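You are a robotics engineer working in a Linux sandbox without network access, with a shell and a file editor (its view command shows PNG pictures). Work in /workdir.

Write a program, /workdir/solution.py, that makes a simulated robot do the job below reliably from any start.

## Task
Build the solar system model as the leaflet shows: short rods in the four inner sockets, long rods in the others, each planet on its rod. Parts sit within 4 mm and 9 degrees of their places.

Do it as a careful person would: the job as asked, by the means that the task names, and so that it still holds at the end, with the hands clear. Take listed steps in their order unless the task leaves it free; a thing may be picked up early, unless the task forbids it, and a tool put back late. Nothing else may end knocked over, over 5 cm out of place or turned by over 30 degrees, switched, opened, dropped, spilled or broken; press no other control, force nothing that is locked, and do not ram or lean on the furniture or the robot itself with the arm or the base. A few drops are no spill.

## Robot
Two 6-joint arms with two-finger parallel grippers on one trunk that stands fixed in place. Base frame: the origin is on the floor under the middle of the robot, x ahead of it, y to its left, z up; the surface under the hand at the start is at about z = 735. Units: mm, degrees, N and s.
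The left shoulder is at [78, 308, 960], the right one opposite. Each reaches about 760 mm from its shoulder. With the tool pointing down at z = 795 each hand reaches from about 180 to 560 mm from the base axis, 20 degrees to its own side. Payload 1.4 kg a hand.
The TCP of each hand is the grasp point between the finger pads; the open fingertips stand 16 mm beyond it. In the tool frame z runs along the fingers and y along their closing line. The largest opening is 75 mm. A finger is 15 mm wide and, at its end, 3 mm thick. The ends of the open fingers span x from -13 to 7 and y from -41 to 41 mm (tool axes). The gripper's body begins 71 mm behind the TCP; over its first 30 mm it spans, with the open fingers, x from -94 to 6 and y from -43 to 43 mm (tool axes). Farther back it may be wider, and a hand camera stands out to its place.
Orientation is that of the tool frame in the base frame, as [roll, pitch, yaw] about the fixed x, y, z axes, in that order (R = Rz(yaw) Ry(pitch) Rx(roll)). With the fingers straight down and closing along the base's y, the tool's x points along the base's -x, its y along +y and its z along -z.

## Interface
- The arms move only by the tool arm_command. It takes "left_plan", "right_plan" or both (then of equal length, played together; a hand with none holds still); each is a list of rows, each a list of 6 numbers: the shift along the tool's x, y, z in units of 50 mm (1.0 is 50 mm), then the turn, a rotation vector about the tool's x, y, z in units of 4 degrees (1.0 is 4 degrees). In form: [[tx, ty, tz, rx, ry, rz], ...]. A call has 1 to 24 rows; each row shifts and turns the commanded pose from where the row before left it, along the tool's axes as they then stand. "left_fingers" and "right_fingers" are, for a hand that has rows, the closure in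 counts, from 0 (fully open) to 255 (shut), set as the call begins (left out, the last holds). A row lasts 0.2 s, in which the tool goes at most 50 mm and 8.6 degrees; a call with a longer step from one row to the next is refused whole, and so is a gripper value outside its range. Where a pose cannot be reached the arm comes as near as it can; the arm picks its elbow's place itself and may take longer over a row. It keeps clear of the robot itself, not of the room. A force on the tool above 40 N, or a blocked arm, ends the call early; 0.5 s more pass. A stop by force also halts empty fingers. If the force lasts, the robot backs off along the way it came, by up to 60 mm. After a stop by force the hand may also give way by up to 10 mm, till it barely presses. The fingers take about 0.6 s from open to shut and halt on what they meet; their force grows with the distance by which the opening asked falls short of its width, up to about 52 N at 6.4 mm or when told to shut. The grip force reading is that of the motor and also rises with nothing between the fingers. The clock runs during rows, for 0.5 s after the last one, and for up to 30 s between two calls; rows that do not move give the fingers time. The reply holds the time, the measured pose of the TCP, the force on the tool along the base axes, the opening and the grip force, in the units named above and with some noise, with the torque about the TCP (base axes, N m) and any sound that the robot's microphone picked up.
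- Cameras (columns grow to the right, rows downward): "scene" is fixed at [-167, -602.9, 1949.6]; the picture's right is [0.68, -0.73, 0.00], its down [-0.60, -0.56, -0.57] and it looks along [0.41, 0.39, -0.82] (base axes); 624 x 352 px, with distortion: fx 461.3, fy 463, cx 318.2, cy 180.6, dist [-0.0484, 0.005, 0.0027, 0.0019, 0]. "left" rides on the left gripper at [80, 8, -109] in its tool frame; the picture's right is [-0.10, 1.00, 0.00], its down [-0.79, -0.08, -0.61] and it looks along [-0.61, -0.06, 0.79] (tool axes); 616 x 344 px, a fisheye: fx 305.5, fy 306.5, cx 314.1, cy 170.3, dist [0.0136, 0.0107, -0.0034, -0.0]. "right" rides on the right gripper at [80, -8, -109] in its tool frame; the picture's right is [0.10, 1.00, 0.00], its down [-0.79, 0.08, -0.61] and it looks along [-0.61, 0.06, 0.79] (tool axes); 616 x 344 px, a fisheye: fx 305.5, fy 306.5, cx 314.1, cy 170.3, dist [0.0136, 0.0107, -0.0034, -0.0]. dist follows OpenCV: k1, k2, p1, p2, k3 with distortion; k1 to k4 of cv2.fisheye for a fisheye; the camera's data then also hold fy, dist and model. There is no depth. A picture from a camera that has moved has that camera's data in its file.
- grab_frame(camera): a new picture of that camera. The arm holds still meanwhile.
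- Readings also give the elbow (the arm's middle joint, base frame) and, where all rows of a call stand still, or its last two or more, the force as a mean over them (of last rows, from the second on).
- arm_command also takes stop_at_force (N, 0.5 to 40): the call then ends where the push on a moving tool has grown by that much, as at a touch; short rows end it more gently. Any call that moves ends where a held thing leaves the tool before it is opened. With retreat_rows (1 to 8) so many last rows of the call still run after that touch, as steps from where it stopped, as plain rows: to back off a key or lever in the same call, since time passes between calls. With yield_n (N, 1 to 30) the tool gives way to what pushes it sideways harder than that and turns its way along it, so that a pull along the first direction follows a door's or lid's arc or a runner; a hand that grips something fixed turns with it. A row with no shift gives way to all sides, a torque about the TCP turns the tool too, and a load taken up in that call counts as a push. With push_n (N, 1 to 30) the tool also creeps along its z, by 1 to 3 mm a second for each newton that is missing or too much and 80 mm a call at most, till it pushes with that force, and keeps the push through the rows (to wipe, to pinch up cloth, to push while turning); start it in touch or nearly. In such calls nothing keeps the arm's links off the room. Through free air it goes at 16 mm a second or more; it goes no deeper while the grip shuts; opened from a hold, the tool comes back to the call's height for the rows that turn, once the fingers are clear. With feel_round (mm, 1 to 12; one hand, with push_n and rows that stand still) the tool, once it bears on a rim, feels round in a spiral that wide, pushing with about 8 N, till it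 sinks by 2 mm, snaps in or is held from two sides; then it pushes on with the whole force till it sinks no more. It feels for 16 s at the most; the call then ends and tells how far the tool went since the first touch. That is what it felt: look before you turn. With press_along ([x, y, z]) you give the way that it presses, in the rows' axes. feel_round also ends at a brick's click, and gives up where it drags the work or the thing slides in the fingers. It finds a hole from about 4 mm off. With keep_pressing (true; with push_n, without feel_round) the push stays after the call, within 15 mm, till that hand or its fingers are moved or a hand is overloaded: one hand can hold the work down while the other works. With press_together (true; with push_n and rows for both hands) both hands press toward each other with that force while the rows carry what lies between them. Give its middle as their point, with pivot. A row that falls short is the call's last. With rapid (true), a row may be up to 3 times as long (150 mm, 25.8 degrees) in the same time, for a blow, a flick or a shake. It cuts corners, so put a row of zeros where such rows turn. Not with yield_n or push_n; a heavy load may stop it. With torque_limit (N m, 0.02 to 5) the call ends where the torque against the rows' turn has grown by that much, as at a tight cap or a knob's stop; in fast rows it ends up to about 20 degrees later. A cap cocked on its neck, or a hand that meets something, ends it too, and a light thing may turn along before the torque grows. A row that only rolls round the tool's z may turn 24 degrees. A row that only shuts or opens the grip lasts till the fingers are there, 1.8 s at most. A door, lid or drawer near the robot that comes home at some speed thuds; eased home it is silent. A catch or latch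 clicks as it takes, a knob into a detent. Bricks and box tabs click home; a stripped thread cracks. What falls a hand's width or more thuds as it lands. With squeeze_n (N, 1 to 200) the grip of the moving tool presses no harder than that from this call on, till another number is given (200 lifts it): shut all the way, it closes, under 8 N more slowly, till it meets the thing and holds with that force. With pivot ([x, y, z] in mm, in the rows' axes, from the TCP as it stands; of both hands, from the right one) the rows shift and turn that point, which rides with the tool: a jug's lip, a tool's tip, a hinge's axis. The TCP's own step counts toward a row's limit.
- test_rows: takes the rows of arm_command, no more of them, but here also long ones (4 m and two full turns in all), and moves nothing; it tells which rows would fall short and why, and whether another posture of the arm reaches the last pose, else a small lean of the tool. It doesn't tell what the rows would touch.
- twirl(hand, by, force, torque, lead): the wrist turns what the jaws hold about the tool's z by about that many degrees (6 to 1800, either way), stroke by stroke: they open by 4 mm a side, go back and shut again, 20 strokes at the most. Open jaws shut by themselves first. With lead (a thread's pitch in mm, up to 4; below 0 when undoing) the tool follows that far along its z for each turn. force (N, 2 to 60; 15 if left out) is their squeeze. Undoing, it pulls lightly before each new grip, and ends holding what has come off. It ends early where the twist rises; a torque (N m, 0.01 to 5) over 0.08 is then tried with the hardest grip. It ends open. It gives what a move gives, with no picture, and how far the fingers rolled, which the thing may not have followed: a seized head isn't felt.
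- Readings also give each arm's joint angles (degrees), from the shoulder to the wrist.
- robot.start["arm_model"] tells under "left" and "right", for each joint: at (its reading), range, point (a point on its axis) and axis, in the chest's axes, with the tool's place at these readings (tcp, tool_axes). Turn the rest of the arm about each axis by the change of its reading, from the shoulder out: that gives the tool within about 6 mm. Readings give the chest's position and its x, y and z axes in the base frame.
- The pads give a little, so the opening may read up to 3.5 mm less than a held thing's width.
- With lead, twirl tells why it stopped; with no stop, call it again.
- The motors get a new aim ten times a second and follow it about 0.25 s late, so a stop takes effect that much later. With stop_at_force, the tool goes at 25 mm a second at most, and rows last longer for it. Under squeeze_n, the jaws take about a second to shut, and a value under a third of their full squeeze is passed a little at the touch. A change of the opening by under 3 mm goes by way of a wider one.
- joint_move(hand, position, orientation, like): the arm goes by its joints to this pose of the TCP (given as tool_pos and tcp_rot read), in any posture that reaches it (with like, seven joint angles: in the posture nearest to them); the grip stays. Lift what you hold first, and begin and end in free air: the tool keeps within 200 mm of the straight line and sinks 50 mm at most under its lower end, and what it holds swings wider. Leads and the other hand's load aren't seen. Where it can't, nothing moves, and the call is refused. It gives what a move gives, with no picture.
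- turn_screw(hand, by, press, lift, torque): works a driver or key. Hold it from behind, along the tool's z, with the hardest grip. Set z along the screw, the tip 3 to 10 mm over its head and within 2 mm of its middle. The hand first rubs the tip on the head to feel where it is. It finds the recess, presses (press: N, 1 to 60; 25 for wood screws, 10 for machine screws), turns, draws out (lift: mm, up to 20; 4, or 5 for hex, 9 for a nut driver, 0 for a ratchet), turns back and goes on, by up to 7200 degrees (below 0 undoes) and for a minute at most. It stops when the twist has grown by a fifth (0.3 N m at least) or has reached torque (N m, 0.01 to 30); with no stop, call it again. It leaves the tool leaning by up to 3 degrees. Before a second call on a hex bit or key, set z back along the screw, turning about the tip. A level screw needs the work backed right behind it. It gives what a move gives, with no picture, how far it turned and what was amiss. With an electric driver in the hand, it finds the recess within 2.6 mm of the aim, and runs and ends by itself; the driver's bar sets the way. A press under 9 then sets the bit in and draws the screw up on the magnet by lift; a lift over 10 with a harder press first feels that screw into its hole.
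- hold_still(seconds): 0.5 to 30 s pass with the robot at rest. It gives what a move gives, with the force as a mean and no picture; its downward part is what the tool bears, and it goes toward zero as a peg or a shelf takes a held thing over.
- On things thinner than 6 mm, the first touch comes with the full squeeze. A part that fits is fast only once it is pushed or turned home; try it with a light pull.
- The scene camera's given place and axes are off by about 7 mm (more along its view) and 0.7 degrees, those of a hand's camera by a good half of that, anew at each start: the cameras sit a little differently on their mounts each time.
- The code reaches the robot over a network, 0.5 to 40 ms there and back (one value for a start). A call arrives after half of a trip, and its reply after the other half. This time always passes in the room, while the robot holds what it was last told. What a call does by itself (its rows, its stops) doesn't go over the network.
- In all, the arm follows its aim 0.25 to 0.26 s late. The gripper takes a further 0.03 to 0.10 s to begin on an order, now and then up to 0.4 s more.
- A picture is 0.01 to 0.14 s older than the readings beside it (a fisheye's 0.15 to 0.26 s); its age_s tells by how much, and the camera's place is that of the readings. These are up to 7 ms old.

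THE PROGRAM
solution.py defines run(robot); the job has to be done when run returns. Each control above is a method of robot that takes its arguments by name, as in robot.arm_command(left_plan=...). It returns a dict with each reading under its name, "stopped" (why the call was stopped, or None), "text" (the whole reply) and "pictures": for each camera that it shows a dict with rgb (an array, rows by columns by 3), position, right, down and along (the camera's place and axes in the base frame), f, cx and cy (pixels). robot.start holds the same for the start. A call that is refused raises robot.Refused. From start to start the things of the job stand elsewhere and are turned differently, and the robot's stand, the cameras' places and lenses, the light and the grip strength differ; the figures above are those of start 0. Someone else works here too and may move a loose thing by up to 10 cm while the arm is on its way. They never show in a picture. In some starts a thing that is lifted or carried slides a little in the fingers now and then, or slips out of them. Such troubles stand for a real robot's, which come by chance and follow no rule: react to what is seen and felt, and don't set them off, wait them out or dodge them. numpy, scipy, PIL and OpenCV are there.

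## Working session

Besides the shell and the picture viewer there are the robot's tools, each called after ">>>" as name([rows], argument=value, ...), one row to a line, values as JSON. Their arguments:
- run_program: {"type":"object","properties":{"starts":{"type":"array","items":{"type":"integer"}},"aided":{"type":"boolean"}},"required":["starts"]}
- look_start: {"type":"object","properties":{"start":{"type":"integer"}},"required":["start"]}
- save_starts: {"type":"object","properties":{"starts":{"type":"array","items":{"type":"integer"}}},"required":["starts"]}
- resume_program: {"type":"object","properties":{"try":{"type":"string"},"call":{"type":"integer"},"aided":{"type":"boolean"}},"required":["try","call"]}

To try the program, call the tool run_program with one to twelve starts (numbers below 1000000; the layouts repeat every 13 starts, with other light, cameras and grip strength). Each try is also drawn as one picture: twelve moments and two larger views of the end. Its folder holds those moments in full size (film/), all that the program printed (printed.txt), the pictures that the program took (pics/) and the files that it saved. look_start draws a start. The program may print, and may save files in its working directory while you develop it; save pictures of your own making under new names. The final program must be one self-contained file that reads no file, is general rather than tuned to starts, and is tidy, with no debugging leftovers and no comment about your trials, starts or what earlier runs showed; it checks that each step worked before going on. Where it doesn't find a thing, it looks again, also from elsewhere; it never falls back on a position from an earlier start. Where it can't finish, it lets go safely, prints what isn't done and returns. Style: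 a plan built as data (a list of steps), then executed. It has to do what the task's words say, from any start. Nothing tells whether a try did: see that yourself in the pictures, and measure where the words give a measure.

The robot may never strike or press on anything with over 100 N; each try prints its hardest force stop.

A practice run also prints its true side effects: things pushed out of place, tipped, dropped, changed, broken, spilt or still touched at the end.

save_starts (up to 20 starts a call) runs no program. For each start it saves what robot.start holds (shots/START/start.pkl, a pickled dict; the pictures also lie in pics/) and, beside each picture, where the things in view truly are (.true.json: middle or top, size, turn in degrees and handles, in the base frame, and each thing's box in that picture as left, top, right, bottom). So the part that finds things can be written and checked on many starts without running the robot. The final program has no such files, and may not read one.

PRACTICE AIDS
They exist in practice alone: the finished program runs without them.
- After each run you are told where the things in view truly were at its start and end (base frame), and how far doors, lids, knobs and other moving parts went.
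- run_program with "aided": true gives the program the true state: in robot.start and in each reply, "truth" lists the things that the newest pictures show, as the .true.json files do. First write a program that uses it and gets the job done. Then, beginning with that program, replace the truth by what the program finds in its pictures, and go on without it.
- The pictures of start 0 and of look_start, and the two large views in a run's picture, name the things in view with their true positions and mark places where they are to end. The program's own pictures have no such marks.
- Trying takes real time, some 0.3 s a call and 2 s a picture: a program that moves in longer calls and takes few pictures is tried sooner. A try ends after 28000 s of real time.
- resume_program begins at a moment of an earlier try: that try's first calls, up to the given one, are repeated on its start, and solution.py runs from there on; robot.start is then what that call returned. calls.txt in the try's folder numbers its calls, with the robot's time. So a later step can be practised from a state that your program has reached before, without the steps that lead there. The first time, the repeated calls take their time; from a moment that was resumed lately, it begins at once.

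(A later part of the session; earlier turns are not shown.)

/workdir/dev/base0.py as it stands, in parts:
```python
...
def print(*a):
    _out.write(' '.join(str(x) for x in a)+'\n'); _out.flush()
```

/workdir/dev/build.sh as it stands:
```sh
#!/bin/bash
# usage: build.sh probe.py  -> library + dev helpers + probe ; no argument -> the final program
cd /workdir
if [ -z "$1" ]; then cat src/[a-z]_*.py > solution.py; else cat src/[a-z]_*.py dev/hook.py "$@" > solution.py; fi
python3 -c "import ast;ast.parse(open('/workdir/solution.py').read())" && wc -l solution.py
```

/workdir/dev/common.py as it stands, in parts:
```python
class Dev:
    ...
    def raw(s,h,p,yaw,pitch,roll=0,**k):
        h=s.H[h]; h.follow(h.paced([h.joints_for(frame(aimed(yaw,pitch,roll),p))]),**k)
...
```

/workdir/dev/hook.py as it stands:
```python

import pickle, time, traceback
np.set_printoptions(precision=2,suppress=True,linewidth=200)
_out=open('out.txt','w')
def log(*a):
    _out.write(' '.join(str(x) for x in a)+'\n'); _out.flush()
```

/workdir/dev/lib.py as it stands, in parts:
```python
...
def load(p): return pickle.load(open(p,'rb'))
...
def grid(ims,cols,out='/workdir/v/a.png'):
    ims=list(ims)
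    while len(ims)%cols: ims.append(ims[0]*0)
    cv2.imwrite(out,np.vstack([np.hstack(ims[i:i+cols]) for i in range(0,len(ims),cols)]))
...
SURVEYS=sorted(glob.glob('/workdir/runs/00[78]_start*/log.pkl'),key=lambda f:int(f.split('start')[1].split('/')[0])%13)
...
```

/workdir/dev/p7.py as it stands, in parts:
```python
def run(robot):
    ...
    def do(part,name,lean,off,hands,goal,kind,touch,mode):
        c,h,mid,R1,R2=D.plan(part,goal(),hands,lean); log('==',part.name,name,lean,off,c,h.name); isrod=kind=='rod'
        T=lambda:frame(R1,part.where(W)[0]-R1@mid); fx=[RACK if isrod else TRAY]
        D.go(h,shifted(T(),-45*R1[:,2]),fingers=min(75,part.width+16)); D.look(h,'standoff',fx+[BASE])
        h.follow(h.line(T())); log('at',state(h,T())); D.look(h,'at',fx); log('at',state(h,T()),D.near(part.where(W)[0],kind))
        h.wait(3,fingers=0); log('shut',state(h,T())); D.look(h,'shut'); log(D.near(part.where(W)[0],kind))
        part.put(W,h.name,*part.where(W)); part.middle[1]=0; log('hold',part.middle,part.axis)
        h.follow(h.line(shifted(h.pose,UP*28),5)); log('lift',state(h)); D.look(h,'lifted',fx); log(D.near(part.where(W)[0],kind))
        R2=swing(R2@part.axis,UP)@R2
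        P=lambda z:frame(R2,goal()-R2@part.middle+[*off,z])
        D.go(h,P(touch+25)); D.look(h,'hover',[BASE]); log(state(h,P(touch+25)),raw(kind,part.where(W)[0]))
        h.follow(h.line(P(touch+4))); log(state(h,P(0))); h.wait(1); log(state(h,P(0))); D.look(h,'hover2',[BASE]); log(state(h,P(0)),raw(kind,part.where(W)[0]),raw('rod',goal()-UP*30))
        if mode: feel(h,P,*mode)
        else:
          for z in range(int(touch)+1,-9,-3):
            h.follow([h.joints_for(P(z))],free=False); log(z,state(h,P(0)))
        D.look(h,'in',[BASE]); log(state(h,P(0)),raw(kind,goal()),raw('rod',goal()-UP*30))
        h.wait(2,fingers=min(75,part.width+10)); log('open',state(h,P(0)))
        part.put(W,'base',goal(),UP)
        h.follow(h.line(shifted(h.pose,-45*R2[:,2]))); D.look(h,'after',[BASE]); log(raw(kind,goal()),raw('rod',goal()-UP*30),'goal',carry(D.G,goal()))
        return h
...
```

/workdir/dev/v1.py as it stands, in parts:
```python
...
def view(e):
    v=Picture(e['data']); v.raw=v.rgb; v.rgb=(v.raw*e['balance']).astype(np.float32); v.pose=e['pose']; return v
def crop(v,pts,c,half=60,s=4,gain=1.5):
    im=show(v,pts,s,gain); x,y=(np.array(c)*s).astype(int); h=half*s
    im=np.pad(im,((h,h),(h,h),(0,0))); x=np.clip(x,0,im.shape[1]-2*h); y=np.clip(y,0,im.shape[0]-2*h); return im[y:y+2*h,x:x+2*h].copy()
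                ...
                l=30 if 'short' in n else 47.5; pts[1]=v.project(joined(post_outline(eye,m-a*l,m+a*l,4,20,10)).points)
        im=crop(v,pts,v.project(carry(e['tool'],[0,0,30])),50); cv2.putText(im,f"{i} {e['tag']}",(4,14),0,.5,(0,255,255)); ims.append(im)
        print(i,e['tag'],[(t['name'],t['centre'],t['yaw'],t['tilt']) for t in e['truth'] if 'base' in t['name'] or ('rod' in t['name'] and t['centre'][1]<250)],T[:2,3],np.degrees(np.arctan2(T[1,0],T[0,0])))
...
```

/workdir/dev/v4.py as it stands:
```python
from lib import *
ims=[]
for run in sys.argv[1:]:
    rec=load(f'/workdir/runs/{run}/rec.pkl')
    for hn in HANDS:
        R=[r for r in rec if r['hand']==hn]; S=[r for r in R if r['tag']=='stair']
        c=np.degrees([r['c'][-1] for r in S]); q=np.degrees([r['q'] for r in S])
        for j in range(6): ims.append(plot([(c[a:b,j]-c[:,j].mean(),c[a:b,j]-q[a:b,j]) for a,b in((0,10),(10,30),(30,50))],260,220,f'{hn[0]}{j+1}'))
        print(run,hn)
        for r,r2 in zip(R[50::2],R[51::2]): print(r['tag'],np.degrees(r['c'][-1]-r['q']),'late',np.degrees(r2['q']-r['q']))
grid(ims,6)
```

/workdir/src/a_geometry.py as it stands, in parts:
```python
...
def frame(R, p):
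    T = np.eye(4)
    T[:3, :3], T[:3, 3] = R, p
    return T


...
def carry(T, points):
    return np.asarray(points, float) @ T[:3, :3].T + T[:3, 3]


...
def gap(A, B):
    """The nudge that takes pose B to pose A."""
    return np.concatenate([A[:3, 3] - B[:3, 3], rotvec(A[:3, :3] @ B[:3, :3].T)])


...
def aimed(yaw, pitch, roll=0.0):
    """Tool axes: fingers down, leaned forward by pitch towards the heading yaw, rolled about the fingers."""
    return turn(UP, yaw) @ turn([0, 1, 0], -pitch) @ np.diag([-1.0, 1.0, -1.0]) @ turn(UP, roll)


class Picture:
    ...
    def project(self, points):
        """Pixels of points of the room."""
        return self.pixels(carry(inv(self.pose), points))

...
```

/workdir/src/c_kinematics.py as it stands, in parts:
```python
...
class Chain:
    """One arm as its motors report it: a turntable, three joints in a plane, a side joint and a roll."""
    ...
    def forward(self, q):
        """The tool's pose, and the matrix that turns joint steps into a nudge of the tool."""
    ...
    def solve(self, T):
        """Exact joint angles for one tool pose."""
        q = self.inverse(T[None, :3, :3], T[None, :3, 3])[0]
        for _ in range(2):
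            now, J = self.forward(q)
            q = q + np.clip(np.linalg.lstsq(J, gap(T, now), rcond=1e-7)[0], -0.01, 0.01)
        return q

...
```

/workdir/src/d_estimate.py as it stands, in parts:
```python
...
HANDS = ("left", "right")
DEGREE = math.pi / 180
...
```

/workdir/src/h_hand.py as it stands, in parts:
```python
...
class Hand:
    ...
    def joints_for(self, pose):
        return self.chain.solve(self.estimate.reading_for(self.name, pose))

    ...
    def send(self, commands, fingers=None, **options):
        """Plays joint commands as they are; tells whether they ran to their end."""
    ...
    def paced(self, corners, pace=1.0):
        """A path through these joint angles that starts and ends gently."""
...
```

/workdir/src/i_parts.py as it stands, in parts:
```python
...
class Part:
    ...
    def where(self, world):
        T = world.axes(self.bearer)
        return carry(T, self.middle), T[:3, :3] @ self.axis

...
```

View /workdir/start0/pics/000_scene.png

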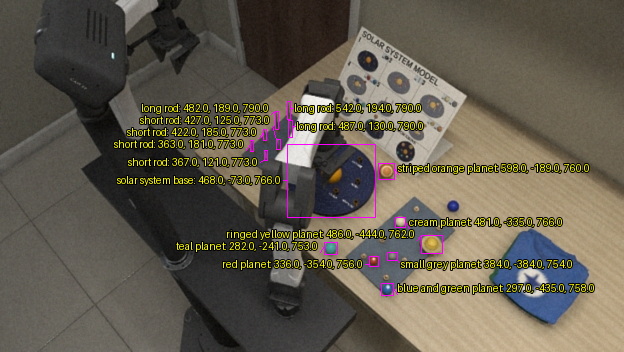

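```bash
cd /workdir/dev; python3 v4.py 013_start5 013_start21; python3 - <<'E'
from lib import *
rec=load('/workdir/runs/013_start5/rec.pkl')
R=[r for r in rec if r['hand']=='left' and r['tag']=='stair']
for a,b in zip(R,R[1:]): print(np.degrees(b['q']-a['q']), 'lag',np.degrees(b['c'][-1]-b['q']), b['j'], b['F'])
E
```

```text
013_start5 left
ramp0.1 [-0.13 -0.75  0.47 -0.47 -0.54 -0.22] late [-0.01 -0.01  0.02 -0.01 -0.   -0.01]
ramp0.1 [ 0.42  0.81 -0.88  0.43  0.47  0.3 ] late [ 0.01  0.   -0.03  0.03  0.    0.01]
ramp0.2 [-0.2  -0.5   0.17 -0.27 -0.4  -0.49] late [0. 0. 0. 0. 0. 0.]
ramp0.2 [ 0.3   0.65 -0.52  0.09  0.3   0.17] late [-0.   -0.01 -0.01  0.02  0.   -0.  ]
ramp0.4 [-0.19 -0.84  0.51 -0.47 -0.31 -0.08] late [-0.01 -0.01  0.02 -0.   -0.   -0.01]
ramp0.4 [ 0.41  0.72 -0.81  0.56  0.47  0.59] late [-0.   -0.01 -0.01  0.02 -0.   -0.  ]
ramp0.8 [-0.25 -0.75  0.52 -0.44 -0.27 -0.44] late [0. 0. 0. 0. 0. 0.]
ramp0.8 [ 0.31  0.92 -0.94  0.58  0.43  0.48] late [ 0.    0.03 -0.04  0.01  0.    0.  ]
ramp1.5 [-0.35 -0.49 -0.09  0.07 -0.41 -0.33] late [-0.01 -0.01  0.02 -0.   -0.   -0.01]
ramp1.5 [ 0.28  0.79 -0.84  0.4   0.39  0.45] late [ 0.    0.02 -0.05  0.03  0.    0.  ]
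013_start5 right
ramp0.1 [-0.07 -1.32  0.7  -0.85  0.2  -0.66] late [-0.01 -0.01  0.02 -0.01 -0.01 -0.01]
ramp0.1 [ 0.06  0.28 -0.09 -0.25  0.7  -0.18] late [-0.01  0.01 -0.04  0.03 -0.   -0.01]
ramp0.2 [-0.36 -1.52  1.2  -1.26  0.14 -1.07] late [-0.01 -0.01  0.02 -0.01 -0.01 -0.01]
ramp0.2 [ 0.32  0.57 -0.64  0.38  1.01 -0.18] late [ 0.01  0.01 -0.02  0.01  0.01  0.01]
ramp0.4 [-0.27 -1.58  0.99 -1.01  0.04 -0.92] late [0. 0. 0. 0. 0. 0.]
ramp0.4 [ 0.25  0.24 -0.27  0.23  1.03 -0.33] late [-0.01  0.02 -0.03  0.01 -0.   -0.01]
ramp0.8 [-0.15 -1.43  1.03 -1.18  0.14 -1.06] late [-0.   -0.03  0.05 -0.02 -0.   -0.  ]
ramp0.8 [ 0.26  0.23 -0.02 -0.04  0.8  -0.24] late [ 0.01  0.   -0.03  0.03  0.01  0.01]
ramp1.5 [-0.1  -1.67  1.02 -1.16  0.01 -0.87] late [0. 0. 0. 0. 0. 0.]
ramp1.5 [ 0.15  0.73 -0.42  0.18  0.86 -0.05] late [0. 0. 0. 0. 0. 0.]
013_start21 left
ramp0.1 [-0.17 -0.97  0.55 -0.57 -0.69 -0.27] late [0. 0. 0. 0. 0. 0.]
ramp0.1 [ 0.5   0.71 -0.5   0.15  0.4   0.68] late [ 0.01  0.01 -0.02  0.01  0.    0.01]
ramp0.2 [-0.38 -0.82  0.34 -0.37 -0.54 -0.47] late [ 0.01 -0.02  0.02 -0.01  0.    0.01]
ramp0.2 [ 0.3   0.96 -0.88  0.58  0.39  0.28] late [-0.01  0.02 -0.02  0.01 -0.   -0.01]
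ramp0.4 [-0.16 -0.72  0.38 -0.58 -0.42 -0.46] late [-0.01 -0.    0.   -0.    0.01  0.09]
ramp0.4 [ 0.34  0.69 -0.64  0.43  0.54  0.22] late [-0.    0.03 -0.05  0.04  0.1   0.  ]
ramp0.8 [-0.11 -0.54 -0.1   0.04 -0.39 -0.4 ] late [-0.02  0.01 -0.02  0.01  0.01  0.08]
ramp0.8 [ 0.48  0.8  -0.84  0.55  0.57  0.66] late [0. 0. 0. 0. 0. 0.]
ramp1.5 [-0.06 -0.64  0.31 -0.39 -0.44 -0.15] late [-0.01 -0.01  0.02 -0.   -0.   -0.01]
ramp1.5 [ 0.61  0.93 -0.92  0.49  0.57  0.69] late [ 0.01  0.01 -0.02  0.01  0.    0.01]
013_start21 right
ramp0.1 [-0.   -0.73 -0.05 -0.18 -0.42  0.02] late [-0.01 -0.01  0.02 -0.01 -0.01 -0.01]
ramp0.1 [ 0.46  0.67 -0.71  0.43  0.29  0.28] late [0. 0. 0. 0. 0. 0.]
ramp0.2 [-0.01 -0.65  0.01 -0.26 -0.77 -0.31] late [0. 0. 0. 0. 0. 0.]
ramp0.2 [ 0.57  1.12 -1.53  1.22  0.3   0.58] late [ 0.01  0.01 -0.02  0.01  0.01  0.01]
ramp0.4 [-0.12 -1.17  0.47 -0.58 -0.66 -0.11] late [-0.01 -0.01  0.02 -0.01 -0.01 -0.01]
ramp0.4 [ 0.79  0.76 -1.09  0.98  0.61  0.83] late [-0.01  0.02 -0.03  0.01 -0.   -0.01]
ramp0.8 [-0.09 -1.21  0.75 -0.83 -0.7  -0.17] late [-0.01 -0.01  0.02 -0.01 -0.01 -0.01]
ramp0.8 [ 0.46  0.62 -0.57  0.57  0.47  0.47] late [ 0.    0.02 -0.06  0.04  0.    0.  ]
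ramp1.5 [ 0.19 -1.09  0.5  -0.56 -0.35  0.08] late [-0.   -0.01 -0.01  0.02 -0.   -0.  ]
ramp1.5 [ 0.62  1.16 -1.19  0.86  0.47  0.54] late [ 0.    0.03 -0.05  0.02  0.    0.  ]
[0.13 0.   0.02 0.   0.1  0.03] lag [ 0.33  0.68  0.12  0.02  0.33 -0.05] [35.2, 23.2, 0.0, 102.7, 48.7, 91.2, 15.5] [0.3 0.9 0.5]
[ 0.01 -0.01  0.04 -0.03  0.    0.01] lag [ 0.48  0.84 -0.06  0.2   0.48  0.09] [35.2, 23.3, 0.0, 102.7, 48.7, 91.2, 15.5] [0.7 1.  0. ]
[ 0.26  0.48 -0.05  0.51  0.37  0.09] lag [ 0.36  0.52 -0.16 -0.16  0.26  0.15] [35.5, 23.7, 0.0, 102.7, 49.1, 91.7, 15.6] [0.1 0.2 0.4]
[ 0.03 -0.    0.   -0.   -0.01 -0.07] lag [ 0.48  0.67 -0.32 -0.01  0.41  0.37] [35.5, 23.7, 0.0, 102.7, 49.1, 91.7, 15.6] [0.1 1.4 0.9]
[ 0.17  0.04 -0.05  0.02  0.01  0.17] lag [ 0.46  0.78 -0.41  0.12  0.55  0.35] [35.7, 23.7, 0.0, 102.7, 49.1, 91.7, 15.7] [0.3 1.4 0. ]
[ 0.06  0.14  0.08  0.1   0.01 -0.03] lag [ 0.54  0.79 -0.64  0.17  0.69  0.53] [35.7, 23.9, 0.0, 102.7, 49.3, 91.7, 15.7] [-2.8  2.6 -0.5]
[ 0.44  0.25 -0.16  0.09  0.6   0.35] lag [ 0.25  0.69 -0.62  0.23  0.24  0.33] [36.2, 24.1, 0.0, 102.7, 49.3, 92.3, 16.0] [-2.2  2.8 -1.2]
[ 0.18 -0.04  0.08 -0.04  0.01  0.18] lag [ 0.21  0.88 -0.86  0.41  0.37  0.29] [36.3, 24.1, 0.0, 102.7, 49.3, 92.3, 16.2] [-1.7  2.2  0.2]
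[-0.03  0.36 -0.24  0.2   0.01 -0.02] lag [ 0.39  0.68 -0.77  0.37  0.51  0.47] [36.3, 24.5, 0.0, 102.4, 49.6, 92.3, 16.2] [-2.   1.8 -0.3]
[ 0.    0.03 -0.06  0.12 -0.03 -0.1 ] lag [ 0.24  0.49 -0.55  0.09  0.4   0.41] [36.3, 24.5, 0.0, 102.4, 49.6, 92.3, 16.2] [-2.6  2.6 -0.9]
[-0.02 -0.02 -0.09  0.01  0.03  0.08] lag [ 0.11  0.36 -0.32 -0.07  0.21  0.18] [36.3, 24.5, 0.0, 102.3, 49.7, 92.2, 16.1] [-1.9  1.3  0.5]
[-0.09  0.06 -0.04 -0.02  0.    0.01] lag [ 0.05  0.15 -0.13 -0.19  0.06  0.03] [36.2, 24.5, 0.0, 102.2, 49.7, 92.2, 16.1] [-1.9  1.9 -0.4]
[-0.04 -0.05  0.04 -0.22 -0.04 -0.05] lag [-0.05  0.05 -0.02 -0.13 -0.04 -0.08] [36.2, 24.5, 0.0, 102.3, 49.4, 92.2, 16.1] [ 1.4 -0.7  0.2]
[-0.05  0.01 -0.01  0.01  0.    0.05] lag [-0.15 -0.11  0.14 -0.28 -0.2  -0.27] [36.1, 24.5, 0.0, 102.3, 49.4, 92.2, 16.1] [-0.1 -0.8 -0.6]
[-0.13 -0.    0.01 -0.17 -0.17 -0.13] lag [-0.18 -0.26  0.28 -0.26 -0.17 -0.29] [36.0, 24.5, 0.0, 102.3, 49.2, 92.1, 16.1] [ 1.8 -2.1  0.2]
[-0.01 -0.    0.03 -0.03 -0.   -0.01] lag [-0.31 -0.41  0.4  -0.38 -0.32 -0.43] [36.0, 24.5, 0.0, 102.3, 49.2, 92.1, 16.1] [ 2.3 -2.8 -0.6]
[-0.01 -0.01  0.02 -0.01 -0.   -0.01] lag [-0.45 -0.55  0.53 -0.53 -0.47 -0.57] [36.0, 24.5, 0.0, 102.3, 49.2, 92.1, 16.1] [ 2.4 -1.5  0.9]
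[-0.25 -0.01  0.08 -0.2  -0.08 -0.16] lag [-0.35 -0.68  0.6  -0.48 -0.54 -0.56] [35.7, 24.5, 0.0, 102.4, 49.0, 92.1, 15.9] [ 1.5 -2.  -0.1]
[-0.3  -0.15  0.38 -0.25 -0.43 -0.2 ] lag [-0.2  -0.68  0.36 -0.38 -0.26 -0.51] [35.4, 24.3, 0.0, 102.8, 48.7, 91.6, 15.7] [ 2.2 -2.9  0.7]
[ 0.   -0.01 -0.01  0.02  0.    0.  ] lag [-0.35 -0.82  0.53 -0.55 -0.41 -0.66] [35.4, 24.3, 0.0, 102.8, 48.7, 91.6, 15.7] [ 2.6 -2.3 -0.5]
[-0.1   0.01 -0.01  0.   -0.01 -0.1 ] lag [-0.4  -0.98  0.69 -0.7  -0.56 -0.71] [35.3, 24.3, 0.0, 102.8, 48.7, 91.6, 15.6] [ 1.6 -2.1 -0.7]
[-0.2  -0.53  0.6  -0.67 -0.29 -0.51] lag [-0.35 -0.6   0.24 -0.18 -0.42 -0.35] [35.1, 23.9, 0.0, 103.3, 48.2, 91.3, 15.0] [ 2.2 -1.1 -0.6]
[-0.08  0.02 -0.03  0.01 -0.01 -0.18] lag [-0.42 -0.77  0.42 -0.34 -0.55 -0.32] [35.0, 23.8, 0.0, 103.3, 48.2, 91.3, 14.9] [ 2.1 -2.   0.3]
[-0.01 -0.01  0.02 -0.01 -0.   -0.01] lag [-0.56 -0.91  0.55 -0.48 -0.7  -0.46] [35.0, 23.8, 0.0, 103.3, 48.2, 91.3, 14.9] [ 1.8 -1.5 -0.5]
[-0.33 -0.34  0.25 -0.33 -0.43 -0.23] lag [-0.38 -0.72  0.45 -0.3  -0.42 -0.37] [34.7, 23.5, 0.0, 103.5, 47.9, 90.8, 14.7] [ 2.8 -2.   0. ]
[-0.03 -0.01  0.01 -0.   -0.   -0.03] lag [-0.49 -0.86  0.59 -0.45 -0.57 -0.49] [34.6, 23.5, 0.0, 103.5, 47.9, 90.8, 14.6] [ 2.2 -1.6  0.3]
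[-0.32  0.02 -0.05 -0.1  -0.5  -0.22] lag [-0.32 -1.04  0.79 -0.5  -0.22 -0.42] [34.3, 23.5, 0.0, 103.5, 47.7, 90.3, 14.4] [ 1.6 -2.7  0.3]
[-0.27  0.01 -0.03  0.03 -0.02 -0.16] lag [-0.21 -1.19  0.98 -0.68 -0.35 -0.4 ] [34.1, 23.5, 0.0, 103.5, 47.7, 90.3, 14.2] [ 2.5 -2.  -1.3]
[-0.   -0.37  0.32 -0.46  0.03 -0.01] lag [-0.36 -0.97  0.8  -0.36 -0.53 -0.54] [34.1, 23.1, 0.0, 103.8, 47.3, 90.3, 14.2] [ 2.4 -2.7 -0.6]
[ 0.03 -0.01  0.04 -0.03  0.    0.03] lag [-0.24 -0.81  0.61 -0.18 -0.38 -0.42] [34.1, 23.1, 0.0, 103.9, 47.2, 90.3, 14.2] [ 2.1 -1.9 -0.2]
[ 0.15 -0.16  0.11  0.17  0.07 -0.05] lag [-0.24 -0.5   0.35 -0.2  -0.3  -0.22] [34.2, 22.9, 0.0, 104.0, 47.4, 90.4, 14.2] [-1.2 -0.5 -0.3]
[-0.03 -0.01  0.01 -0.03 -0.1  -0.03] lag [-0.06 -0.34  0.19 -0.02 -0.05 -0.04] [34.2, 22.9, 0.0, 104.0, 47.4, 90.4, 14.2] [-0.2  0.6  0.4]
[-0.01  0.02 -0.02  0.01 -0.   -0.01] lag [ 0.1  -0.21  0.06  0.12  0.1   0.12] [34.2, 22.9, 0.0, 104.0, 47.4, 90.4, 14.2] [ 0.   0.2 -0.8]
[ 0.1   0.01 -0.04  0.06  0.11  0.1 ] lag [ 0.15 -0.07 -0.05  0.21  0.15  0.17] [34.3, 22.9, 0.0, 104.0, 47.5, 90.4, 14.2] [ 0.2 -0.3 -0.6]
[ 0.1  -0.03  0.04  0.04  0.19 -0.  ] lag [ 0.21  0.11 -0.23  0.32  0.1   0.32] [34.4, 22.9, 0.0, 104.0, 47.5, 90.6, 14.3] [-0.6  1.2 -0.4]
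[ 0.14 -0.06  0.04  0.02  0.01  0.14] lag [ 0.21  0.32 -0.43  0.45  0.24  0.33] [34.5, 22.9, 0.0, 104.0, 47.5, 90.6, 14.3] [-0.4  1.7 -0.6]
[ 0.02  0.06 -0.25  0.6  -0.01 -0.07] lag [ 0.35  0.41 -0.32 -0.    0.4   0.55] [34.6, 23.0, 0.0, 103.8, 48.0, 90.6, 14.3] [-2.   2.  -1.8]
[ 0.15  0.05 -0.04 -0.    0.01  0.15] lag [ 0.34  0.51 -0.43  0.15  0.54  0.55] [34.8, 22.9, 0.0, 103.8, 48.0, 90.7, 14.5] [-1.6  2.  -0.2]
[ 0.01  0.01 -0.02  0.01  0.    0.01] lag [ 0.48  0.65 -0.57  0.3   0.69  0.69] [34.8, 22.9, 0.0, 103.8, 48.0, 90.7, 14.5] [-1.4  2.5 -0.5]
[ 0.48  0.15 -0.15  0.36  0.6   0.78] lag [ 0.15  0.65 -0.56  0.08  0.24  0.05] [35.2, 23.2, 0.0, 103.5, 48.6, 91.2, 15.2] [-2.   2.3 -0.2]
[ 0.    0.02 -0.05  0.03  0.    0.  ] lag [ 0.3   0.78 -0.66  0.2   0.39  0.2 ] [35.2, 23.2, 0.0, 103.4, 48.6, 91.2, 15.2] [-2.3  2.7 -0.6]
[ 0.01  0.01 -0.02  0.01  0.    0.01] lag [ 0.43  0.92 -0.79  0.34  0.54  0.33] [35.2, 23.2, 0.0, 103.4, 48.6, 91.2, 15.2] [-2.   2.6 -0.2]
[ 0.42  0.61 -0.51  0.64  0.44  0.33] lag [ 0.17  0.46 -0.43 -0.15  0.24  0.15] [35.6, 23.8, 0.0, 103.0, 49.1, 91.6, 15.6] [-2.3  2.6 -0.9]
[0. 0. 0. 0. 0. 0.] lag [ 0.32  0.61 -0.58  0.    0.39  0.3 ] [35.6, 23.8, 0.0, 103.0, 49.1, 91.6, 15.6] [-3.1  3.1 -0.3]
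[ 0.11 -0.07  0.12 -0.17 -0.06  0.1 ] lag [ 0.36  0.83 -0.85  0.32  0.6   0.35] [35.8, 23.8, 0.0, 103.0, 49.1, 91.6, 15.8] [-2.6  1.8 -0.2]
[ 0.01  0.01 -0.02  0.01  0.    0.01] lag [ 0.5   0.97 -0.98  0.46  0.75  0.49] [35.8, 23.8, 0.0, 103.0, 49.1, 91.6, 15.8] [-1.8  1.4  0.1]
[ 0.29  0.04 -0.07  0.1   0.62  0.2 ] lag [ 0.35  1.08 -1.06  0.51  0.29  0.44] [36.1, 23.8, 0.0, 103.0, 49.1, 92.2, 15.9] [-2.4  2.2 -1. ]
[ 0.14  0.41 -0.54  0.45  0.02  0.05] lag [ 0.36  0.82 -0.68  0.21  0.42  0.54] [36.2, 24.2, 0.0, 102.5, 49.5, 92.2, 15.9] [-2.4  2.4  0.1]
[ 0.13  0.14  0.08 -0.12 -0.02  0.13] lag [ 0.38  0.83 -0.91  0.48  0.59  0.56] [36.3, 24.3, 0.0, 102.5, 49.5, 92.2, 16.1] [-2.5  2.  -0.7]
```

View /workdir/v/a.png

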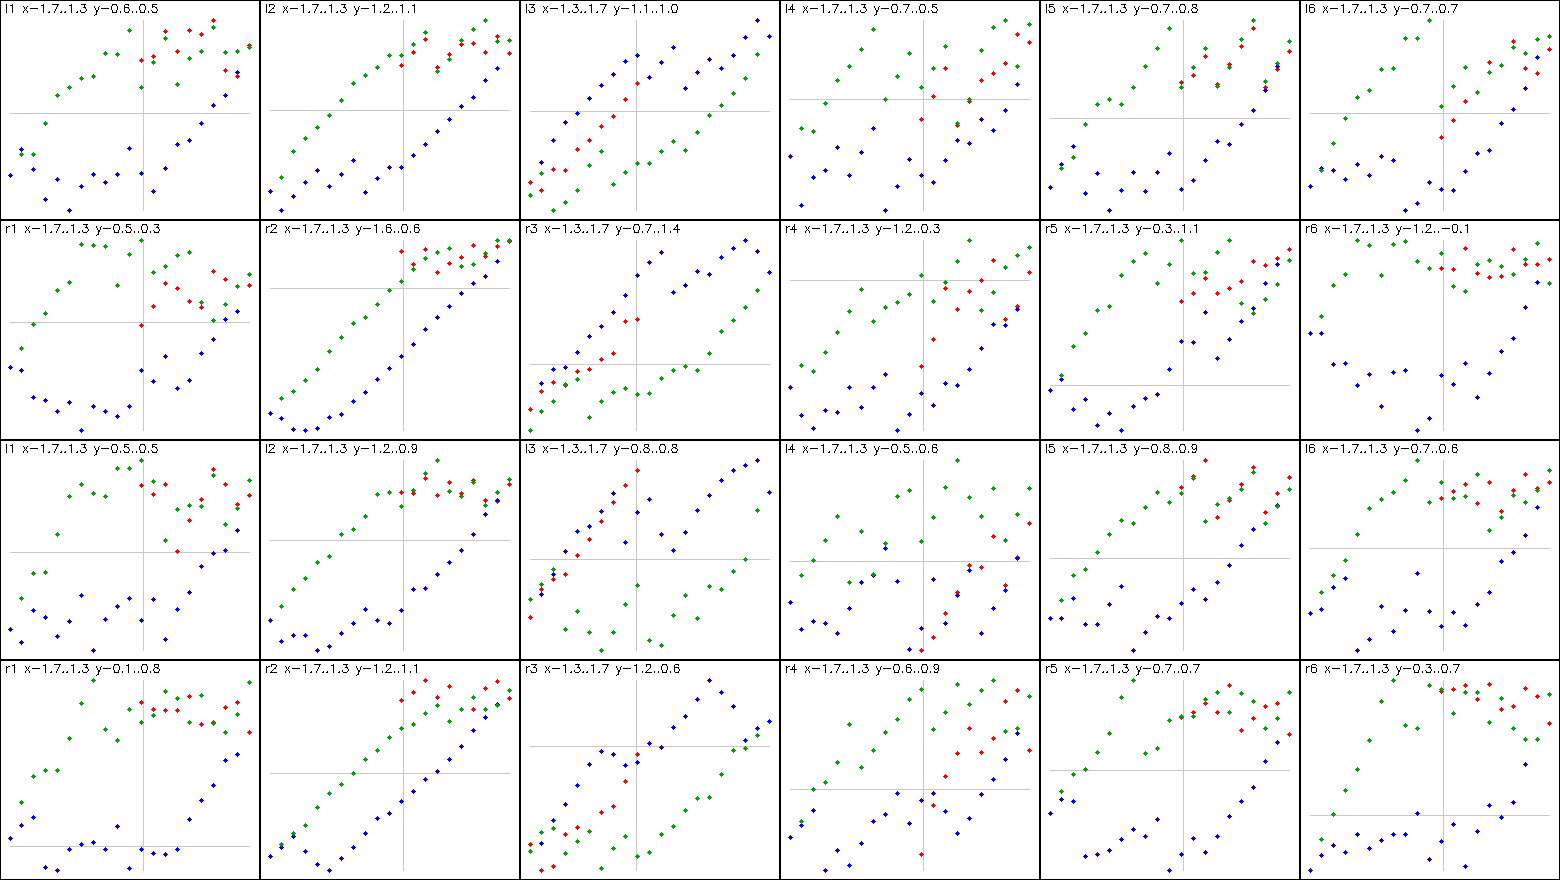

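```bash
cd /workdir; cat > dev/p10.py <<'E'
def run(robot):
  D=Dev(robot); rec=[]; rng=np.random.default_rng(0)
  try:
    for hn,pos,yaw,pitch in (('left',(350,100,860),-20,5),('right',(500,-20,870),25,30)):
        h=D.H[hn]; D.raw('left' if hn=='right' else 'right',(290,-h.side*470,1020),0,5)
        q0=h.joints_for(frame(aimed(yaw,pitch),pos)); h.send(list(h.paced([q0]))+[q0]*3,fingers=8)
        def do(tag,cs,rest=2,**k):
            q=h.q.copy(); h.send(list(cs)+[cs[-1]]*rest); rec.append(dict(hand=hn,tag=tag,c=np.array(cs),q0=q,q=h.q.copy(),read=h.read.copy(),j=h.reply[hn+'_joint angles'],F=h.force,M=np.array(h.reply[hn+'_torque']),**k))
        J=h.chain.forward(q0)[1]; down=np.linalg.solve(J,[0,0,-1,0,0,0]); sg=np.where(np.abs(down)>0.01*DEGREE,np.sign(down),1)
        log(hn,np.degrees(down))
        for name,prof in (('lin',np.linspace(2.5,0,7)),('ease',np.array([2.5,1.8,1.2,0.7,0.35,0.12,0]))):
          for i in range(10):
            t=q0+rng.uniform(-.4,.4,6)*DEGREE
            do(name,[t-sg*1.2*DEGREE,t-sg*2.5*DEGREE]+[t-sg*a*DEGREE for a in prof])
        for i in range(10):
            t=q0+rng.uniform(-.4,.4,6)*DEGREE
            do('degauss',[t+sg*h.PLAY*a*(-1)**k for k,a in enumerate(np.linspace(4,0.8,14))]+[t])
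        off=h.command-h.q
        for joints in ((0,2),(1,),(3,4)):
          m=np.zeros(6); m[list(joints)]=1
          for A in (1.6,2.0,2.4,2.8,3.3):
            for s in (1,1,-1,-1):
              c=h.q+off
              do('pulse',[c,c+s*A*m*h.PLAY,c],joints=joints,A=A*s)
  except Exception: log(traceback.format_exc())
  pickle.dump(rec,open('rec.pkl','wb'))
E
dev/build.sh dev/common.py dev/p10.py
```

```text
1291 solution.py
```

>>> run_program(starts=[5,21], aided=true)

```text
start 5: the program ran to its end; ended at 397 s after 184 calls; force stops 0; side effects: none; picture: runs/014_start5/film.png
truly, at the start (base frame, mm): solar system base middle [374.0, -17.0, 766.0], turned -91.0 degrees; short rod middle [301.0, 242.0, 773.0], turned -91.0 degrees; small grey planet middle [282.0, -437.0, 746.0], turned 73.0 degrees; short rod middle [301.0, 182.0, 773.0], turned -91.0 degrees; cream planet middle [415.0, -252.0, 758.0], turned -170.0 degrees; short rod middle [361.0, 242.0, 773.0], turned -91.0 degrees; blue and green planet middle [251.0, -348.0, 758.0], turned -19.0 degrees; short rod middle [361.0, 182.0, 773.0], turned -91.0 degrees; red planet middle [230.0, -257.0, 748.0], turned 143.0 degrees; long rod middle [421.0, 241.0, 790.0], turned -91.0 degrees; striped orange planet middle [509.0, -277.0, 776.0], turned -90.0 degrees; long rod middle [421.0, 181.0, 790.0], turned -91.0 degrees; ringed yellow planet middle [494.0, -445.0, 754.0], turned 169.0 degrees; long rod middle [481.0, 240.0, 790.0], turned -91.0 degrees; teal planet middle [337.0, -258.0, 761.0], turned 6.0 degrees; long rod middle [481.0, 180.0, 790.0], turned -91.0 degrees
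truly, at the end (base frame, mm): solar system base middle [374.0, -17.0, 766.0], turned -91.0 degrees; short rod middle [301.0, 242.0, 773.0], turned -91.0 degrees; small grey planet middle [282.0, -437.0, 746.0], turned 73.0 degrees; short rod middle [301.0, 182.0, 773.0], turned -91.0 degrees; cream planet middle [415.0, -252.0, 758.0], turned -170.0 degrees; short rod middle [361.0, 242.0, 773.0], turned -91.0 degrees; blue and green planet middle [251.0, -348.0, 758.0], turned -19.0 degrees; short rod middle [361.0, 182.0, 773.0], turned -91.0 degrees; red planet middle [230.0, -257.0, 748.0], turned 143.0 degrees; long rod middle [421.0, 241.0, 790.0], turned -91.0 degrees; striped orange planet middle [509.0, -277.0, 776.0], turned -90.0 degrees; long rod middle [421.0, 181.0, 790.0], turned -91.0 degrees; ringed yellow planet middle [494.0, -445.0, 754.0], turned 169.0 degrees; long rod middle [481.0, 240.0, 790.0], turned -91.0 degrees; teal planet middle [337.0, -258.0, 761.0], turned 6.0 degrees; long rod middle [481.0, 180.0, 790.0], turned -91.0 degrees

start 21: the program ran to its end; ended at 397 s after 184 calls; force stops 0; side effects: none; picture: runs/014_start21/film.png
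truly, at the start (base frame, mm): solar system base middle [406.0, 79.0, 766.0], turned -93.0 degrees; short rod middle [316.0, 342.0, 773.0], turned -89.0 degrees; small grey planet middle [309.0, -222.0, 754.0], turned 30.0 degrees; short rod middle [317.0, 282.0, 773.0], turned -89.0 degrees; cream planet middle [564.0, -257.0, 750.0], turned 72.0 degrees; short rod middle [376.0, 343.0, 773.0], turned -89.0 degrees; blue and green planet middle [258.0, -270.0, 758.0], turned 107.0 degrees; short rod middle [377.0, 283.0, 773.0], turned -89.0 degrees; red planet middle [232.0, -333.0, 748.0], turned -59.0 degrees; long rod middle [436.0, 344.0, 790.0], turned -89.0 degrees; striped orange planet middle [541.0, -152.0, 768.0], turned -178.0 degrees; long rod middle [437.0, 284.0, 790.0], turned -89.0 degrees; ringed yellow planet middle [542.0, -334.0, 754.0], turned -6.0 degrees; long rod middle [496.0, 346.0, 790.0], turned -89.0 degrees; teal planet middle [250.0, -120.0, 753.0], turned 129.0 degrees; long rod middle [497.0, 286.0, 790.0], turned -89.0 degrees
truly, at the end (base frame, mm): solar system base middle [406.0, 79.0, 766.0], turned -93.0 degrees; short rod middle [316.0, 342.0, 773.0], turned -89.0 degrees; small grey planet middle [309.0, -222.0, 754.0], turned 30.0 degrees; short rod middle [317.0, 282.0, 773.0], turned -89.0 degrees; cream planet middle [564.0, -257.0, 750.0], turned 72.0 degrees; short rod middle [376.0, 343.0, 773.0], turned -89.0 degrees; blue and green planet middle [258.0, -270.0, 758.0], turned 107.0 degrees; short rod middle [377.0, 283.0, 773.0], turned -89.0 degrees; red planet middle [232.0, -333.0, 748.0], turned -59.0 degrees; long rod middle [436.0, 344.0, 790.0], turned -89.0 degrees; striped orange planet middle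 [541.0, -152.0, 768.0], turned -178.0 degrees; long rod middle [437.0, 284.0, 790.0], turned -89.0 degrees; ringed yellow planet middle [542.0, -334.0, 754.0], turned -6.0 degrees; long rod middle [496.0, 346.0, 790.0], turned -89.0 degrees; teal planet middle [250.0, -120.0, 753.0], turned 129.0 degrees; long rod middle [497.0, 286.0, 790.0], turned -89.0 degrees
```

```bash
cd /workdir/dev; cat > v5.py <<'E'
from lib import *
m=load(SURVEYS[0])['start']['arm_model']
for run in sys.argv[1:]:
    rec=load(f'/workdir/runs/{run}/rec.pkl')
    for hn in HANDS:
        ch=Chain(m[hn],np.array([0,0,960.])); R=[r for r in rec if r['hand']==hn]; print(run,hn)
        for tag in ('lin','ease','degauss'):
            S=[r for r in R if r['tag']==tag]; lag=np.degrees([r['c'][-1]-r['q'] for r in S]); e=np.array([gap(r['read'],ch.forward(r['c'][-1])[0])[:3] for r in S])
            print('  ',tag,'lag',lag.mean(0),'std',lag.std(0),'xyz',e.mean(0),e.std(0),'F',np.mean([r['F'] for r in S],0))
        for joints in ((0,2),(1,),(3,4)):
            S=[r for r in R if r['tag']=='pulse' and r['joints']==joints]
            for j in joints: print('   pulse',j+1,np.array([np.degrees(r['q']-r['q0'])[j]*np.sign(r['A']) for r in S]))
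            print('      others',np.abs([np.degrees(r['q']-r['q0']) for r in S]).mean(0))
        X=np.degrees([r['c'][-1]-r['q'] for r in R]); Tq=np.array([ch.forward(r['q'])[1].T@np.r_[r['F']/1000,r['M']] for r in R])
        print('   K',[np.polyfit(X[:,j],Tq[:,j],1).round(2) for j in range(6)],np.array([np.corrcoef(X[:,j],Tq[:,j])[0,1] for j in range(6)]))
E
python3 v5.py 014_start5 014_start21
```

```text
014_start5 left
   lin lag [ 0.26  0.61  0.49 -0.41  0.41  0.37] std [0.13 0.09 0.09 0.11 0.07 0.11] xyz [ 2.16 -0.74  5.62] [0.52 0.57 0.6 ] F [0.47 0.66 1.43]
   ease lag [ 0.24  0.64  0.46 -0.23  0.45  0.27] std [0.11 0.12 0.19 0.19 0.12 0.12] xyz [ 2.57 -1.35  5.66] [0.56 0.49 0.6 ] F [0.47 0.22 1.44]
   degauss lag [-0.11 -0.23  0.15 -0.08 -0.02 -0.21] std [0.07 0.15 0.21 0.14 0.08 0.14] xyz [-0.3  -0.87 -0.72] [0.77 0.5  0.59] F [-0.45  0.14 -0.26]
   pulse 1 [ 0.04 -0.02 -0.01  0.01 -0.06  0.05  0.05  0.02  0.02  0.07 -0.05  0.01 -0.05  0.11  0.09  0.1   0.01 -0.02  0.14  0.11]
   pulse 3 [ 0.    0.04 -0.01  0.06 -0.09 -0.04  0.34  0.03  0.15 -0.01 -0.   -0.03  0.29  0.31  0.24  0.2   0.12  0.33  0.33  0.13]
      others [0.05 0.04 0.14 0.08 0.04 0.08]
   pulse 2 [ 0.01 -0.02 -0.06  0.19  0.05  0.04  0.12  0.1   0.32  0.2   0.48  0.24  0.46  0.59  0.59  0.45  0.63  0.62  0.83  0.42]
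      others [0.05 0.32 0.07 0.08 0.05 0.12]
   pulse 4 [ 0.06  0.04  0.17  0.17  0.   -0.01 -0.02  0.05  0.26  0.37 -0.12 -0.1   0.68  0.5  -0.25 -0.12  0.71  0.15  0.2   0.26]
   pulse 5 [ 0.19  0.22  0.06  0.03  0.01  0.1  -0.   -0.04  0.24  0.23  0.16  0.12  0.32  0.16  0.29  0.22  0.32  0.16  0.25  0.34]
      others [0.04 0.04 0.05 0.21 0.17 0.09]
   K [array([-0.42, -0.06]), array([-0.63,  0.04]), array([-1.03,  0.34]), array([-0.41,  0.04]), array([0.08, 0.01]), array([-0.04, -0.03])] [-0.42 -0.71 -0.46 -0.3   0.24 -0.27]
014_start5 right
   lin lag [-0.06  0.64  0.09 -0.36  0.93 -0.09] std [0.12 0.15 0.31 0.25 0.19 0.09] xyz [-1.84  2.84  5.55] [0.57 0.69 0.64] F [ 0.56 -0.11  1.28]
   ease lag [-0.06  0.6  -0.01 -0.24  0.85 -0.15] std [0.08 0.13 0.2  0.14 0.19 0.11] xyz [-1.77  2.63  4.86] [0.6  0.59 0.85] F [-0.49 -0.64  1.18]
   degauss lag [-0.26 -0.22 -0.33 -0.24  0.54 -0.36] std [0.04 0.18 0.32 0.16 0.03 0.08] xyz [-4.78  1.95 -4.11] [0.79 0.71 1.2 ] F [-0.91 -0.8  -0.24]
   pulse 1 [-0.05 -0.05 -0.02  0.01  0.03 -0.1   0.11  0.04 -0.07 -0.06  0.19  0.1  -0.12 -0.05  0.28  0.12 -0.11 -0.06  0.25  0.26]
   pulse 3 [ 0.19 -0.06  0.58  0.27 -0.23 -0.2   0.26  0.74 -0.84  0.    0.58  1.05 -0.14 -0.23  0.73  0.83 -0.9  -0.33  1.05  0.52]
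      others [0.1  0.04 0.49 0.2  0.05 0.04]
   pulse 2 [ 0.26  0.23 -0.06  0.18  0.13  0.53 -0.01  0.03  0.47  0.29  0.08 -0.02  0.98  0.61  0.07  0.12  0.94  1.03  0.18  0.19]
      others [0.08 0.32 0.44 0.27 0.06 0.03]
   pulse 4 [ 0.64  0.01 -0.25 -0.16  0.71  0.47 -0.06 -0.32  0.56  0.7   0.09 -0.23  0.73  0.96  0.27 -0.13  0.7   0.61 -0.55 -0.36]
   pulse 5 [ 0.21  0.11 -0.05  0.17  0.13  0.22  0.17  0.45  0.02  0.31  0.2   0.18  0.14  0.23  0.09  0.25  0.45  0.19  0.32  0.27]
      others [0.06 0.15 0.77 0.43 0.21 0.05]
   K [array([-0.45, -0.1 ]), array([-0.68,  0.1 ]), array([-0.36,  0.35]), array([-0.88,  0.04]), array([-0.01,  0.01]), array([-0.11, -0.04])] [-0.17 -0.42 -0.13 -0.28 -0.03 -0.31]
014_start21 left
   lin lag [ 0.26  0.57  0.5  -0.41  0.44  0.35] std [0.1  0.13 0.25 0.19 0.13 0.19] xyz [ 2.04 -0.72  5.32] [0.51 0.57 0.51] F [-0.02  0.81  1.13]
   ease lag [ 0.25  0.42  0.52 -0.27  0.51  0.21] std [0.12 0.13 0.26 0.22 0.09 0.11] xyz [ 2.28 -1.34  4.49] [0.85 0.28 1.1 ] F [-0.21  0.78  1.24]
   degauss lag [-0.16 -0.23  0.14 -0.07  0.04 -0.23] std [0.12 0.22 0.22 0.18 0.06 0.1 ] xyz [-0.59 -1.18 -0.83] [1.13 0.67 1.04] F [ 0.09 -0.39 -0.1 ]
   pulse 1 [ 0.02  0.05  0.03  0.02 -0.   -0.13  0.04 -0.1   0.05  0.06  0.   -0.05  0.1   0.09  0.11 -0.   -0.02  0.13  0.06  0.11]
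   pulse 3 [-0.04  0.13  0.09 -0.05 -0.07  0.05  0.02  0.16  0.17  0.14  0.51  0.43  0.26  0.32  0.24  0.28  0.4   0.21  0.2   0.72]
      others [0.06 0.04 0.22 0.08 0.03 0.05]
   pulse 2 [ 0.06  0.03  0.01  0.15 -0.05  0.    0.39  0.37  0.29  0.34  0.37  0.21  0.18  0.2   0.65  0.33  0.5   0.4   0.9   0.46]
      others [0.06 0.29 0.06 0.09 0.03 0.04]
   pulse 4 [ 0.21  0.17  0.07  0.26 -0.01  0.06  0.45 -0.32  0.52  0.47 -0.21 -0.08  0.6   0.21  0.01  0.12  0.34  0.14 -0.07 -0.  ]
   pulse 5 [ 0.18 -0.02  0.21  0.14  0.    0.19  0.19  0.15  0.19 -0.01  0.29  0.21  0.19  0.36  0.22  0.46  0.12  0.27  0.31  0.51]
      others [0.05 0.03 0.07 0.22 0.21 0.04]
   K [array([-0.37, -0.07]), array([-0.42, -0.01]), array([-0.27,  0.03]), array([-0.37, -0.07]), array([0.02, 0.01]), array([-0.09, -0.02])] [-0.34 -0.47 -0.16 -0.24  0.05 -0.49]
014_start21 right
   lin lag [ 0.56  1.02 -0.13  0.11  0.25  0.64] std [0.09 0.17 0.35 0.31 0.08 0.14] xyz [ 3.73 -3.46  8.37] [0.68 0.79 1.01] F [ 0.1  -0.28  1.24]
   ease lag [0.54 0.89 0.04 0.02 0.19 0.58] std [0.06 0.13 0.25 0.14 0.1  0.09] xyz [ 3.97 -3.25  8.06] [0.79 0.63 1.46] F [ 0.03 -0.45  1.1 ]
   degauss lag [ 0.33  0.02 -0.55  0.34 -0.13  0.26] std [0.07 0.2  0.44 0.41 0.07 0.13] xyz [ 0.82 -3.86 -2.4 ] [1.   0.59 2.32] F [0.95 0.54 0.1 ]
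   pulse 1 [-0.03 -0.1  -0.03  0.   -0.03 -0.04 -0.08 -0.03 -0.04 -0.    0.02  0.    0.11 -0.07 -0.06  0.06 -0.01 -0.03 -0.03  0.01]
   pulse 3 [ 0.05 -0.37  0.41  0.24  0.2   0.57  0.55  0.6  -0.67  0.06  0.48 -0.09  0.16 -0.37  0.02  0.15  0.21 -0.2   0.86  0.58]
      others [0.04 0.03 0.34 0.35 0.03 0.04]
   pulse 2 [-0.01  0.03  0.2   0.32 -0.11  0.05  0.55  0.24 -0.04 -0.1   0.1   0.51  0.26 -0.01  0.51  1.04 -0.01  0.18  0.77  0.57]
      others [0.05 0.28 0.27 0.21 0.05 0.05]
   pulse 4 [ 0.72  0.4  -0.24 -0.15  0.42  0.1  -0.01 -0.05  0.49  0.55 -0.4  -0.27  0.69  0.33 -0.06 -0.31  1.    0.76 -0.01 -0.19]
   pulse 5 [ 0.03 -0.06 -0.05  0.    0.24 -0.01  0.41  0.01  0.22  0.35  0.15  0.35  0.21  0.25  0.27  0.34  0.15  0.4   0.37  0.32]
      others [0.05 0.06 0.09 0.36 0.21 0.04]
   K [array([-0.38,  0.09]), array([-0.59,  0.05]), array([-0.33, -0.14]), array([-0.23,  0.03]), array([0.01, 0.01]), array([-0.1 ,  0.02])] [-0.22 -0.59 -0.18 -0.14  0.02 -0.5 ]
```

```bash
cd /workdir/dev; python3 - <<'E'
from v1 import *
L=load('/workdir/runs/012_start5/log.pkl')
print([(i,e['tag']) for i,e in enumerate(L['pics'])])
ims=[]
for i,e in enumerate(L['pics']):
    if e['tag'] in('standoff','lifted','hover','hover2','in','after') and i<40:
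        v=view(e); im=crop(v,[],v.project(carry(e['tool'],[0,0,35])),45,3); cv2.putText(im,f"{i} {e['tag']}",(4,14),0,.5,(0,255,255)); ims.append(im)
grid(ims[:24],6)
E
```

```text
[(0, 'survey'), (1, 'survey'), (2, 'survey'), (3, 'survey'), (4, 'survey'), (5, 'survey'), (6, 'survey'), (7, 'standoff'), (8, 'at'), (9, 'shut'), (10, 'lifted'), (11, 'hover'), (12, 'hover2'), (13, 'in'), (14, 'after'), (15, 'standoff'), (16, 'at'), (17, 'shut'), (18, 'lifted'), (19, 'hover'), (20, 'hover2'), (21, 'in'), (22, 'after'), (23, 'standoff'), (24, 'at'), (25, 'shut'), (26, 'lifted'), (27, 'hover'), (28, 'hover2'), (29, 'in'), (30, 'after'), (31, 'standoff'), (32, 'at'), (33, 'shut'), (34, 'lifted'), (35, 'hover'), (36, 'hover2'), (37, 'in'), (38, 'after'), (39, 'standoff'), (40, 'at'), (41, 'shut'), (42, 'lifted'), (43, 'hover'), (44, 'hover2'), (45, 'in'), (46, 'after'), (47, 'standoff'), (48, 'at'), (49, 'shut'), (50, 'lifted'), (51, 'hover'), (52, 'hover2'), (53, 'in'), (54, 'after'), (55, 'standoff'), (56, 'at'), (57, 'shut'), (58, 'lifted'), (59, 'hover'), (60, 'hover2'), (61, 'in'), (62, 'after'), (63, 'standoff'), (64, 'at'), (65, 'shut'), (66, 'lifted'), (67, 'hover'), (68, 'hover2'), (69, 'in'), (70, 'after'), (71, 'standoff'), (72, 'at'), (73, 'shut'), (74, 'lifted'), (75, 'hover'), (76, 'hover2'), (77, 'in'), (78, 'after'), (79, 'standoff'), (80, 'at'), (81, 'shut'), (82, 'lifted'), (83, 'hover'), (84, 'hover2'), (85, 'in'), (86, 'after'), (87, 'standoff'), (88, 'at'), (89, 'shut'), (90, 'lifted'), (91, 'hover'), (92, 'hover2'), (93, 'in'), (94, 'after'), (95, 'standoff'), (96, 'at'), (97, 'shut'), (98, 'lifted'), (99, 'hover'), (100, 'hover2'), (101, 'in'), (102, 'after')]
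```

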